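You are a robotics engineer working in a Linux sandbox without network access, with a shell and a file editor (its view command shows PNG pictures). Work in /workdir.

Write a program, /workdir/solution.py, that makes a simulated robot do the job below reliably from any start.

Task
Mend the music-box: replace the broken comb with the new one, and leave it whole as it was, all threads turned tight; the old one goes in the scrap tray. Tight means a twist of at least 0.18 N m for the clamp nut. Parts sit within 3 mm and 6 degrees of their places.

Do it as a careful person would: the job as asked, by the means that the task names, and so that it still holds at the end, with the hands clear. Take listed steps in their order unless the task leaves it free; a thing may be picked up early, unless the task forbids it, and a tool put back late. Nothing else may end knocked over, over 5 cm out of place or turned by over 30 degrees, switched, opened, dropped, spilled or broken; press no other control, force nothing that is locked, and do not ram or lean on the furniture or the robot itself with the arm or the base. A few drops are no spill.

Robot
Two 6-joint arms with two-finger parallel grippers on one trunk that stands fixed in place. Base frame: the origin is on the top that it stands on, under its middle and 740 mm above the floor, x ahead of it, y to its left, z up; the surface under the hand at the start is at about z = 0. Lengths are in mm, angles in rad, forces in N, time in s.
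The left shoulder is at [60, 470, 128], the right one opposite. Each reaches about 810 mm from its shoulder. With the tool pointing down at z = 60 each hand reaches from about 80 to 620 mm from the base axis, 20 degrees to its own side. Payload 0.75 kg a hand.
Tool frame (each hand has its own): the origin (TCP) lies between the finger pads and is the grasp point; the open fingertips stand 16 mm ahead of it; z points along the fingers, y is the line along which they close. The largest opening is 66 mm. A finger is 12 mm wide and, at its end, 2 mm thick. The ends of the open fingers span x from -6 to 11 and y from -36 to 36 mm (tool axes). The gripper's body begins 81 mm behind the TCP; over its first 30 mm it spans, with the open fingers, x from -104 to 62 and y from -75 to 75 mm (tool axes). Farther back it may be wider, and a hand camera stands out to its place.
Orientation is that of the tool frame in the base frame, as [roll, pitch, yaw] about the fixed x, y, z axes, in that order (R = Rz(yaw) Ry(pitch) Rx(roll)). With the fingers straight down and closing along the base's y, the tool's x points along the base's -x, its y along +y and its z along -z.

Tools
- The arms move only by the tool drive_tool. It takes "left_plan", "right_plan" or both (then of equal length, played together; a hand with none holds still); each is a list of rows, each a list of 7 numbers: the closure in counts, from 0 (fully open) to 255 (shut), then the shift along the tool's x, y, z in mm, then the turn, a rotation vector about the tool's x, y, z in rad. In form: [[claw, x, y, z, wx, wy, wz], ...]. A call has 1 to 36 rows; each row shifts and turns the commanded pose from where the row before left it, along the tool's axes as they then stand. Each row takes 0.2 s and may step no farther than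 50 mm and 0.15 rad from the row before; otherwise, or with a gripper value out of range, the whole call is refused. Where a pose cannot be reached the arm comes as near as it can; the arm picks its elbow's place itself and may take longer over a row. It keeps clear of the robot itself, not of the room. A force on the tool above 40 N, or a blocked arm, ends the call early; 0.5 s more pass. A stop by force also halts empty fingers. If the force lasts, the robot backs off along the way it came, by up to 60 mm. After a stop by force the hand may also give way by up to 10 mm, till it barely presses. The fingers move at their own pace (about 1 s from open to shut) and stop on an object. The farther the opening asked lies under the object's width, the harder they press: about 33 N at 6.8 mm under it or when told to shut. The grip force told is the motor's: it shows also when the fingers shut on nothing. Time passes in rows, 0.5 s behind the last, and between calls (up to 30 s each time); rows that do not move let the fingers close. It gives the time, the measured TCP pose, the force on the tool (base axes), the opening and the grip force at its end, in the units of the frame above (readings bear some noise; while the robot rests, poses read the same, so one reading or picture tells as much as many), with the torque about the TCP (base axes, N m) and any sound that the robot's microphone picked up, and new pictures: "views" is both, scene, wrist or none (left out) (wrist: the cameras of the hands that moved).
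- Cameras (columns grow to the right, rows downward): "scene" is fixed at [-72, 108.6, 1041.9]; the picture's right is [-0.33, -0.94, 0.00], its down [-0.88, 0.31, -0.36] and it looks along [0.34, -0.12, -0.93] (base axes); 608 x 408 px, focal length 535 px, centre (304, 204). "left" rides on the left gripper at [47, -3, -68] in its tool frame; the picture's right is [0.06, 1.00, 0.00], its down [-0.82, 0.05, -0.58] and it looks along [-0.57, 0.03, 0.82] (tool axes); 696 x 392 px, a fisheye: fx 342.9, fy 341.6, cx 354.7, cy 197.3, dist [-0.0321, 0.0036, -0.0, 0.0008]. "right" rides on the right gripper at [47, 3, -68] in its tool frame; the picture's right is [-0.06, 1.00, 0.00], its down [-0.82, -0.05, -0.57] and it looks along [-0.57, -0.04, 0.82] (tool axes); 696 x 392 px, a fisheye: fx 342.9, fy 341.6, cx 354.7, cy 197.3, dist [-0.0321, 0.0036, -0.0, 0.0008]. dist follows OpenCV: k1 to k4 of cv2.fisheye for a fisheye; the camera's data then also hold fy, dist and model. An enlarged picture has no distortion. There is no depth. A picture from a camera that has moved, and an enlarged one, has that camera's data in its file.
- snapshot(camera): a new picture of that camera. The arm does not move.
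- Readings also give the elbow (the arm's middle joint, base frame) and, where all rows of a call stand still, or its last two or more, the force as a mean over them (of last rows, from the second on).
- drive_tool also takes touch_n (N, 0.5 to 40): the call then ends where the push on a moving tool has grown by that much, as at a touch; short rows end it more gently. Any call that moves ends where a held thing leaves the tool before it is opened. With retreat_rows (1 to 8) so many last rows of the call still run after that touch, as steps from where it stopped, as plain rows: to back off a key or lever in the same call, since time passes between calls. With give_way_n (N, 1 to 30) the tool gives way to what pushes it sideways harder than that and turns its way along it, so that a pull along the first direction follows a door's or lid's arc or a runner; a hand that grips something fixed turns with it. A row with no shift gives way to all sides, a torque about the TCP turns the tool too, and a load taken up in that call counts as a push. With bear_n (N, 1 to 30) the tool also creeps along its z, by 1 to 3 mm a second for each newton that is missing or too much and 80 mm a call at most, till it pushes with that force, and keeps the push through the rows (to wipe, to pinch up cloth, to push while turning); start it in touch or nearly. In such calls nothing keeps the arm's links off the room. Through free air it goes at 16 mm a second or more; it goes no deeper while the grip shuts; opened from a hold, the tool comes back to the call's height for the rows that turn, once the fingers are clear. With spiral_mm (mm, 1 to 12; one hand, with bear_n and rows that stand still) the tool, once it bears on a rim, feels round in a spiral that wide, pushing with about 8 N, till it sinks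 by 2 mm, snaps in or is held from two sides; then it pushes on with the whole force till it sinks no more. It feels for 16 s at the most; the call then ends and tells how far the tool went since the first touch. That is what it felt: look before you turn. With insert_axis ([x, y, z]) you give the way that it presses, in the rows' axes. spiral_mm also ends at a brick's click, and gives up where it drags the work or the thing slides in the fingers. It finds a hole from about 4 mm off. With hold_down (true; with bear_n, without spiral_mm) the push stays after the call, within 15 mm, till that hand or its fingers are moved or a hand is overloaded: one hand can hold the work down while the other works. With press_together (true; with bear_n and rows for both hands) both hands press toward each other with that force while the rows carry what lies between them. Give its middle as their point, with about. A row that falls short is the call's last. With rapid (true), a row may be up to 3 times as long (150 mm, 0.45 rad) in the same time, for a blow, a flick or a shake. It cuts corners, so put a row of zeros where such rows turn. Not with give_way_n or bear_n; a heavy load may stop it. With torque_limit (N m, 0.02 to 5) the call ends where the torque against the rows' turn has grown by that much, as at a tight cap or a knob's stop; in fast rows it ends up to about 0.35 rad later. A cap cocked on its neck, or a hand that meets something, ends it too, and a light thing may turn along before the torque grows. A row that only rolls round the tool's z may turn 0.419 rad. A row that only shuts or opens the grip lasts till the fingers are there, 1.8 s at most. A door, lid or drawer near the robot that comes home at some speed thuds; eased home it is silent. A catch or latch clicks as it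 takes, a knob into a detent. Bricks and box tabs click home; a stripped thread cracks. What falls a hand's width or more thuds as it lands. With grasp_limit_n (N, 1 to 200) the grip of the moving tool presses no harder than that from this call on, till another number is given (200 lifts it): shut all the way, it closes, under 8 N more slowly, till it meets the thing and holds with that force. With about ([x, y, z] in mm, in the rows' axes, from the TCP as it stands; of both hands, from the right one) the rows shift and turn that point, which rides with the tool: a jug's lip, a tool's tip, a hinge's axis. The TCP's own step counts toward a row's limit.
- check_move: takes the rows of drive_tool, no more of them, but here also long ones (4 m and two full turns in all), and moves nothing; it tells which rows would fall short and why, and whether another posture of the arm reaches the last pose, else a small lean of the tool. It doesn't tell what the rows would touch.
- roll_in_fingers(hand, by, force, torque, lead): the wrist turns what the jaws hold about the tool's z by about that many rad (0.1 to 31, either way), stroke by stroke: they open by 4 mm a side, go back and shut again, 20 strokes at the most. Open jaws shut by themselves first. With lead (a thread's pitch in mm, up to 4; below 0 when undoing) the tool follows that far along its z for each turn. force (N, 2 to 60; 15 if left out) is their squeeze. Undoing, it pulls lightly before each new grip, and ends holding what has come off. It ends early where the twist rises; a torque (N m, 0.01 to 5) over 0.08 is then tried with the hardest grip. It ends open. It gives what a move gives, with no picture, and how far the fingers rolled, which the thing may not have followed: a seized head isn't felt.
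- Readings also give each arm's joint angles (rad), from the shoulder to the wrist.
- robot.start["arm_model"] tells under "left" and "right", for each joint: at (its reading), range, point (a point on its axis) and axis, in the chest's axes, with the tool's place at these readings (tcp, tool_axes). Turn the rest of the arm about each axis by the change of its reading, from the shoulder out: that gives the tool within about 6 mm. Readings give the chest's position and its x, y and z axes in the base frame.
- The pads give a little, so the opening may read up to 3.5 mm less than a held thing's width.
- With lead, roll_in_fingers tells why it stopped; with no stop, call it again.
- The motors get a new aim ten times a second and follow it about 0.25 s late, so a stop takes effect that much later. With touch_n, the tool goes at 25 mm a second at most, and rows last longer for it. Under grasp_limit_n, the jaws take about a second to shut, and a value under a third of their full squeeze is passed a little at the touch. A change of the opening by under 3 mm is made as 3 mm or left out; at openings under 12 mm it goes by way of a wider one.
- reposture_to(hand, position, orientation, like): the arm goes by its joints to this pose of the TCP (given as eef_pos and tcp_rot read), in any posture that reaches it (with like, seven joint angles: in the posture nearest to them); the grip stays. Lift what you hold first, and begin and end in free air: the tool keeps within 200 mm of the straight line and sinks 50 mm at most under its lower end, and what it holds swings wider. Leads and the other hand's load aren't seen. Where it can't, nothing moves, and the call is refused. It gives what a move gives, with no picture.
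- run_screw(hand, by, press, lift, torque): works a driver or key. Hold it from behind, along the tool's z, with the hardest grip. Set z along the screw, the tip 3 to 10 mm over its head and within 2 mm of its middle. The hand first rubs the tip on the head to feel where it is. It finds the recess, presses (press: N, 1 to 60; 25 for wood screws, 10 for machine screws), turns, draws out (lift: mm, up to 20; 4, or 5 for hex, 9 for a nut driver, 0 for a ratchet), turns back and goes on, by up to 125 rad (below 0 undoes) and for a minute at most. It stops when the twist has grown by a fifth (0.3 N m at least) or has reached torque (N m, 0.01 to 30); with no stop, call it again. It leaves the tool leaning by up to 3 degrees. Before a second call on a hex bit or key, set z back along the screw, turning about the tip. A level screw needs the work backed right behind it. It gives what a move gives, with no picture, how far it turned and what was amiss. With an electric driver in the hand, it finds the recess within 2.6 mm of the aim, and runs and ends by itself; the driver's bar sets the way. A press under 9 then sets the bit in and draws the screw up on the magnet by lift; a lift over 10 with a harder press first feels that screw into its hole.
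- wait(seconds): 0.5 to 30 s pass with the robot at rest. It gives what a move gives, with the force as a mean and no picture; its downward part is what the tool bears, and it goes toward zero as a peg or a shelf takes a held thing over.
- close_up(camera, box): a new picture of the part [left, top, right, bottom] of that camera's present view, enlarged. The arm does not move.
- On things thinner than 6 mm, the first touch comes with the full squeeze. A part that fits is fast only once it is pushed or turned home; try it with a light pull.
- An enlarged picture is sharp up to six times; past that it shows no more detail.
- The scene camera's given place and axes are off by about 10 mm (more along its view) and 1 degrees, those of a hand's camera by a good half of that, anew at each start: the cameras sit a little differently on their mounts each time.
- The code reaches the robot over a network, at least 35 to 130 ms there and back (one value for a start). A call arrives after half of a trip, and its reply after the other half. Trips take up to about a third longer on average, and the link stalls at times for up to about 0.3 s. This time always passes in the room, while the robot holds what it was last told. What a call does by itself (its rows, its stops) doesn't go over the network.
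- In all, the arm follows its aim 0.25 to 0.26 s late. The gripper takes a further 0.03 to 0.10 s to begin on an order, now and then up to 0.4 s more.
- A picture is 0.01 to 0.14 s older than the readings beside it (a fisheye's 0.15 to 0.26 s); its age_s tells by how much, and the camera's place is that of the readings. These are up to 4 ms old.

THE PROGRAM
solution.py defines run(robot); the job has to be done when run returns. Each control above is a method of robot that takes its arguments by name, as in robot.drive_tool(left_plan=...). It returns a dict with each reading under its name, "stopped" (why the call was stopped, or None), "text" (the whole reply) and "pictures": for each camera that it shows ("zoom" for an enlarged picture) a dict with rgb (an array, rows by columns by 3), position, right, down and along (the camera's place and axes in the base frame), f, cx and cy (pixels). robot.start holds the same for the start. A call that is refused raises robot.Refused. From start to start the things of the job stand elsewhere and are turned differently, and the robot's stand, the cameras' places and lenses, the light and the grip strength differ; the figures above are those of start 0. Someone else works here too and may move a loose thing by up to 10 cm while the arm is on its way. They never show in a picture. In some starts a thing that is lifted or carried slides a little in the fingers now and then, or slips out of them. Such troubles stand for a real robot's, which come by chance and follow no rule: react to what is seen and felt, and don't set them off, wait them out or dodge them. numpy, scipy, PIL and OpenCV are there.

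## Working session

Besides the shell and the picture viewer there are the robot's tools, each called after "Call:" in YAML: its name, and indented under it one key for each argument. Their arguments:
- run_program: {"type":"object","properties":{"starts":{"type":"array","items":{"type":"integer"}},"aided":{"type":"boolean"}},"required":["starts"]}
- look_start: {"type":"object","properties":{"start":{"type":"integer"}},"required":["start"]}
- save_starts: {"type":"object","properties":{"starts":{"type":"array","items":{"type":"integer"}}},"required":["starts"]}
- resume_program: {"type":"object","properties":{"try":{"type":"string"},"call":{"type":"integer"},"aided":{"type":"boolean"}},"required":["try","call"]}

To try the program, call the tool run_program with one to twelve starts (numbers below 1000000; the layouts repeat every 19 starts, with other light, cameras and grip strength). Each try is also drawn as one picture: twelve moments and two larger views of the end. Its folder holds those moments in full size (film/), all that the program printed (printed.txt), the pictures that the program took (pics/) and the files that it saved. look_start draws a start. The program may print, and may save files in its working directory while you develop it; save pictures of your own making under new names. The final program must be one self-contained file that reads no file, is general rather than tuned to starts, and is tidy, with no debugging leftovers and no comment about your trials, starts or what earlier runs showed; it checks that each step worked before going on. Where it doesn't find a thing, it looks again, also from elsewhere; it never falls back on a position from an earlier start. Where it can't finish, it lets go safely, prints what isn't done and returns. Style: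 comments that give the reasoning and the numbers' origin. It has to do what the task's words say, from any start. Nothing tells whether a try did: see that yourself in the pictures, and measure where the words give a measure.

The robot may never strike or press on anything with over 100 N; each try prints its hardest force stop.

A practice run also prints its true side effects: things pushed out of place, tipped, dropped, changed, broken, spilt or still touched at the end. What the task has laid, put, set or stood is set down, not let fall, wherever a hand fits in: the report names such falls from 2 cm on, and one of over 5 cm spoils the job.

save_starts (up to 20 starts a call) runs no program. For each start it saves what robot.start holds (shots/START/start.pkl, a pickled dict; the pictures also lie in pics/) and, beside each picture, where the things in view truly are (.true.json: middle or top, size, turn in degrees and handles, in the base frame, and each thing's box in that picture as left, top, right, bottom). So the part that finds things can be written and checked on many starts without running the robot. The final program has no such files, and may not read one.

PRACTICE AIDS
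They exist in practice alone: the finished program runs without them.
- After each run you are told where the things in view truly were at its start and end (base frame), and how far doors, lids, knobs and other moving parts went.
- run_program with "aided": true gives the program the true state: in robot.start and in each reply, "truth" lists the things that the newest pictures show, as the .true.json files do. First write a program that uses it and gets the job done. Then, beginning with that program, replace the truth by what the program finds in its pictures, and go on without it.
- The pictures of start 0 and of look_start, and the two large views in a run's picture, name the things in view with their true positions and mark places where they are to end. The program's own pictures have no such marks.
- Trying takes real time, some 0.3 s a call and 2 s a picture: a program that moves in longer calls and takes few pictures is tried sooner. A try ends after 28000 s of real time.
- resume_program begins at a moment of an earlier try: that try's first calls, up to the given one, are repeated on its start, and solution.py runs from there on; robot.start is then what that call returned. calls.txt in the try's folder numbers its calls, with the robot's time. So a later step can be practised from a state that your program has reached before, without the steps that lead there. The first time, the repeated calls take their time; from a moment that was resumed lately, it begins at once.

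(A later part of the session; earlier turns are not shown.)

View /tmp/mr.png

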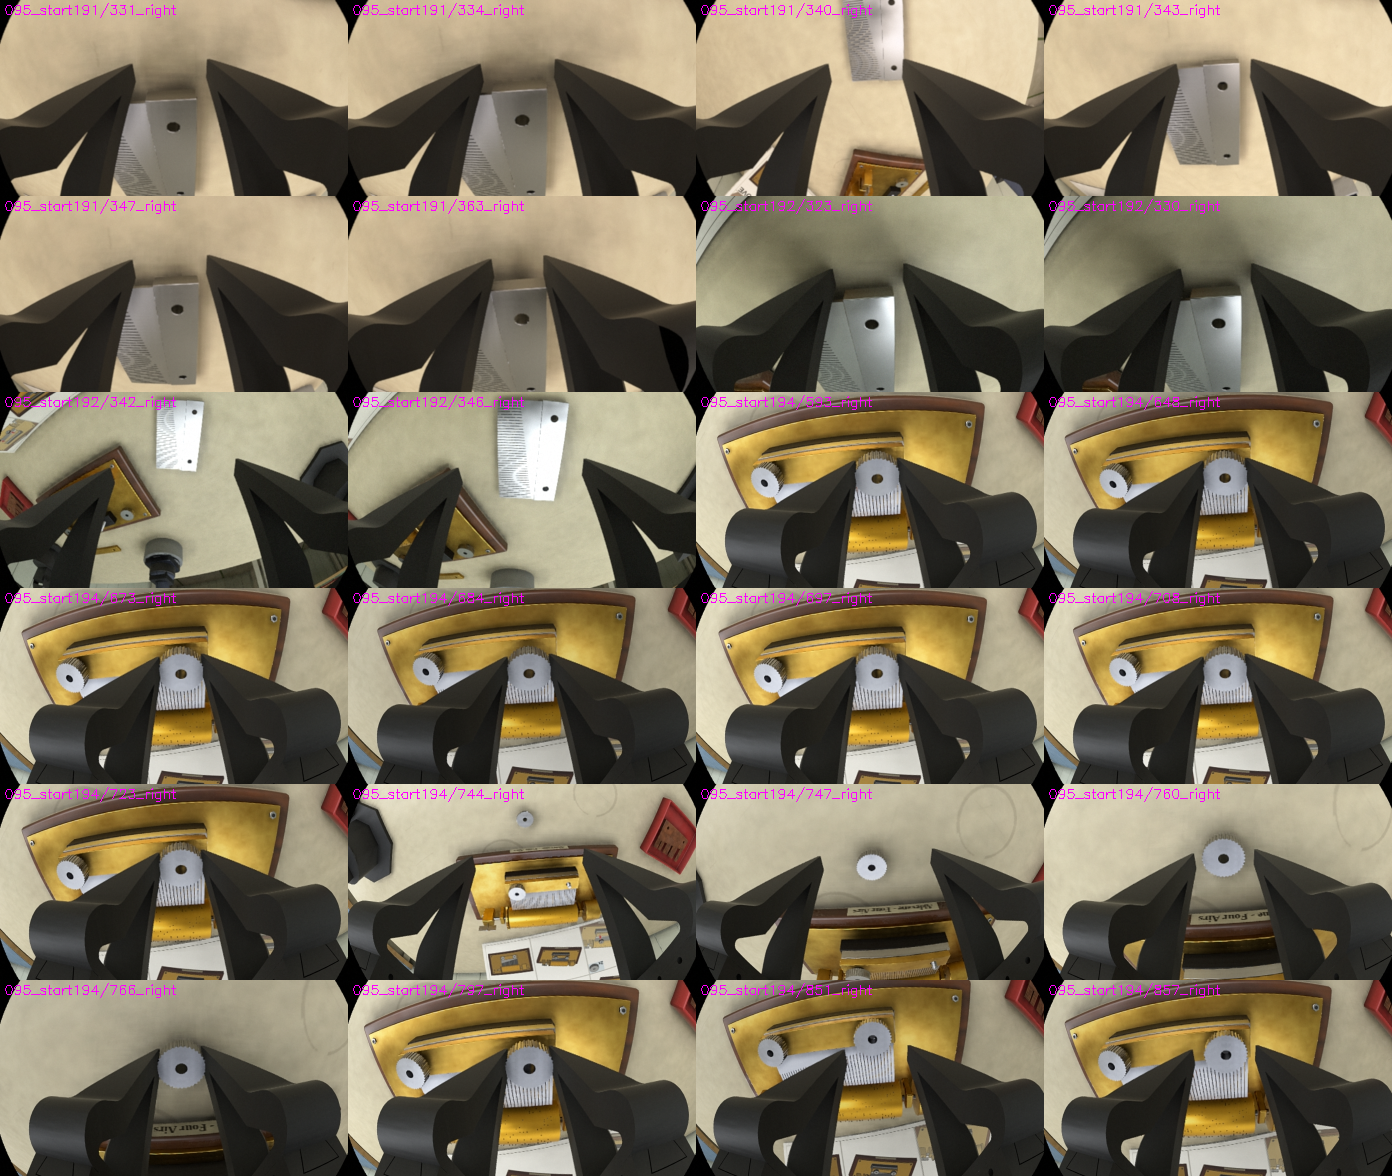

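View /tmp/ends.png

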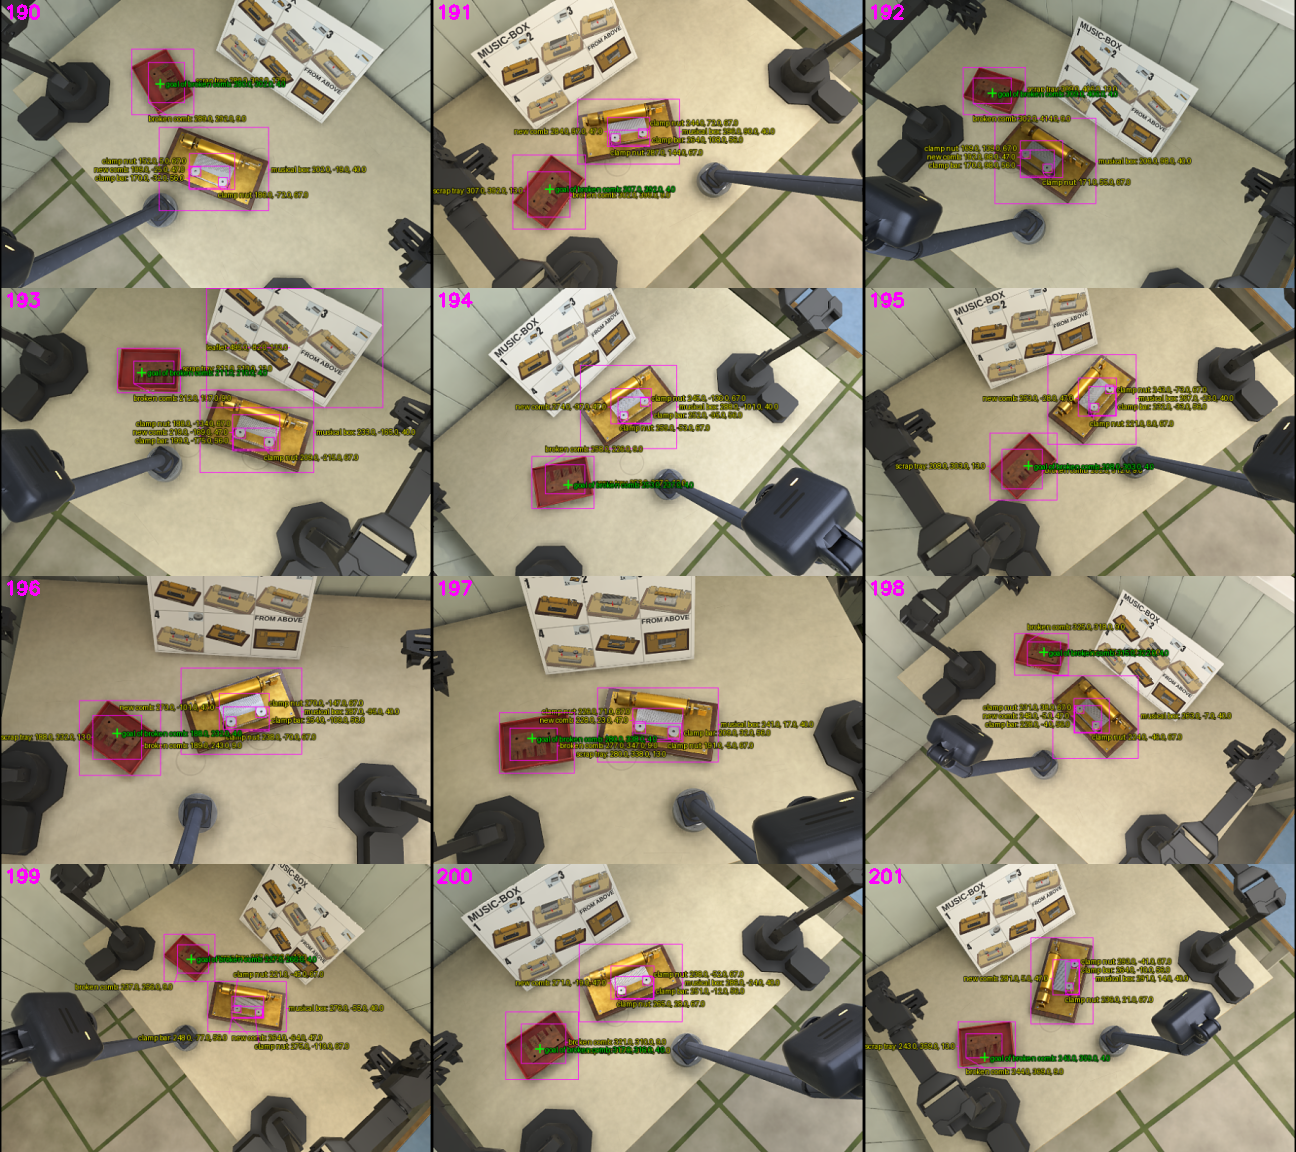

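```bash
cd /workdir && md5sum solution.py dev/solution_v15.py && python -m py_compile solution.py && sed -n 1,30p solution.py; echo ...; grep -n "does not show between" -B14 solution.py | cut -c1-150; echo "--- leftovers:"; grep -n -i -E "truth\b|pickle|imwrite|open\(|trial|practice|debug|start [0-9]|runs/|TODO|\.note\(" solution.py; echo "--- prints:"; grep -n "print(" solution.py
```

```text
871708fb9622f8ec52e7e781fe7b1a5e  solution.py
871708fb9622f8ec52e7e781fe7b1a5e  dev/solution_v15.py
"""Mends the music-box: nuts and clamp bar off, broken comb into the scrap tray, new comb on, bar back, nuts tight.

The arms' readings are too far off for this work, so each move is made by sight: the things' edges are fitted in the
pictures of the hand that is about to act, and the last millimetre is found by feel. Each step is checked, and after a
mishap the parts are looked for and the step is taken up again.
"""

import copy
import functools
import itertools
import math

import cv2
import numpy as np
from scipy.spatial.transform import Rotation


# ---------------------------------------------------------------- geometry
# Poses are 4 x 4 matrices, lengths mm, angles rad.

def pose(rot=None, pos=(0, 0, 0)):
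    m = np.eye(4)
    if rot is not None:
        m[:3, :3] = rot
    m[:3, 3] = pos
    return m


def shift(x=0.0, y=0.0, z=0.0):
    return pose(pos=(x, y, z))
...
1627-                hand.creep(part.tool_at(grip) @ shift(-0.3), 0.7, step=2)
1628-
1629-    def nestle(self, hand, comb, grip):
1630-        """Slides a finger's flank up to the teeth's plate.
1631-
1632-        The tips stay off the table: touching, they would jam. Coming in too high, the flank would ride up on the plate.
1633-        """
1634-        # Where the teeth lean upward, the fingertip that is 6 mm behind the comb meets the ground early.
1635-        grip = grip @ shift(z=-6 * max(comb.place[2, 1], 0))
1636-        stopped = hand.creep(comb.place @ grip @ shift(5, 0, -1.5), step=3)
1637-        for attempt in range(8):
1638-            if stopped:
1639-                raise Trouble(f'the fingers have met something beside the {comb.name}')
1640-            if not self.see(hand, comb):
1641:                raise Trouble(f'the {comb.name} does not show between the fingers')
--- leftovers:
1384:        # A part that seems to end just over the table in truth stands on it.
1955:        # The fingertips start 14 mm off an end, which swings out a little when it is pushed, or off the back.
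--- prints:
2292:                print(f'Trouble: {trouble}.')
2308:    print('Not done: ' + '; '.join(name for name, _ in to_do) + '.' if to_do else 'The music-box is mended.')
```

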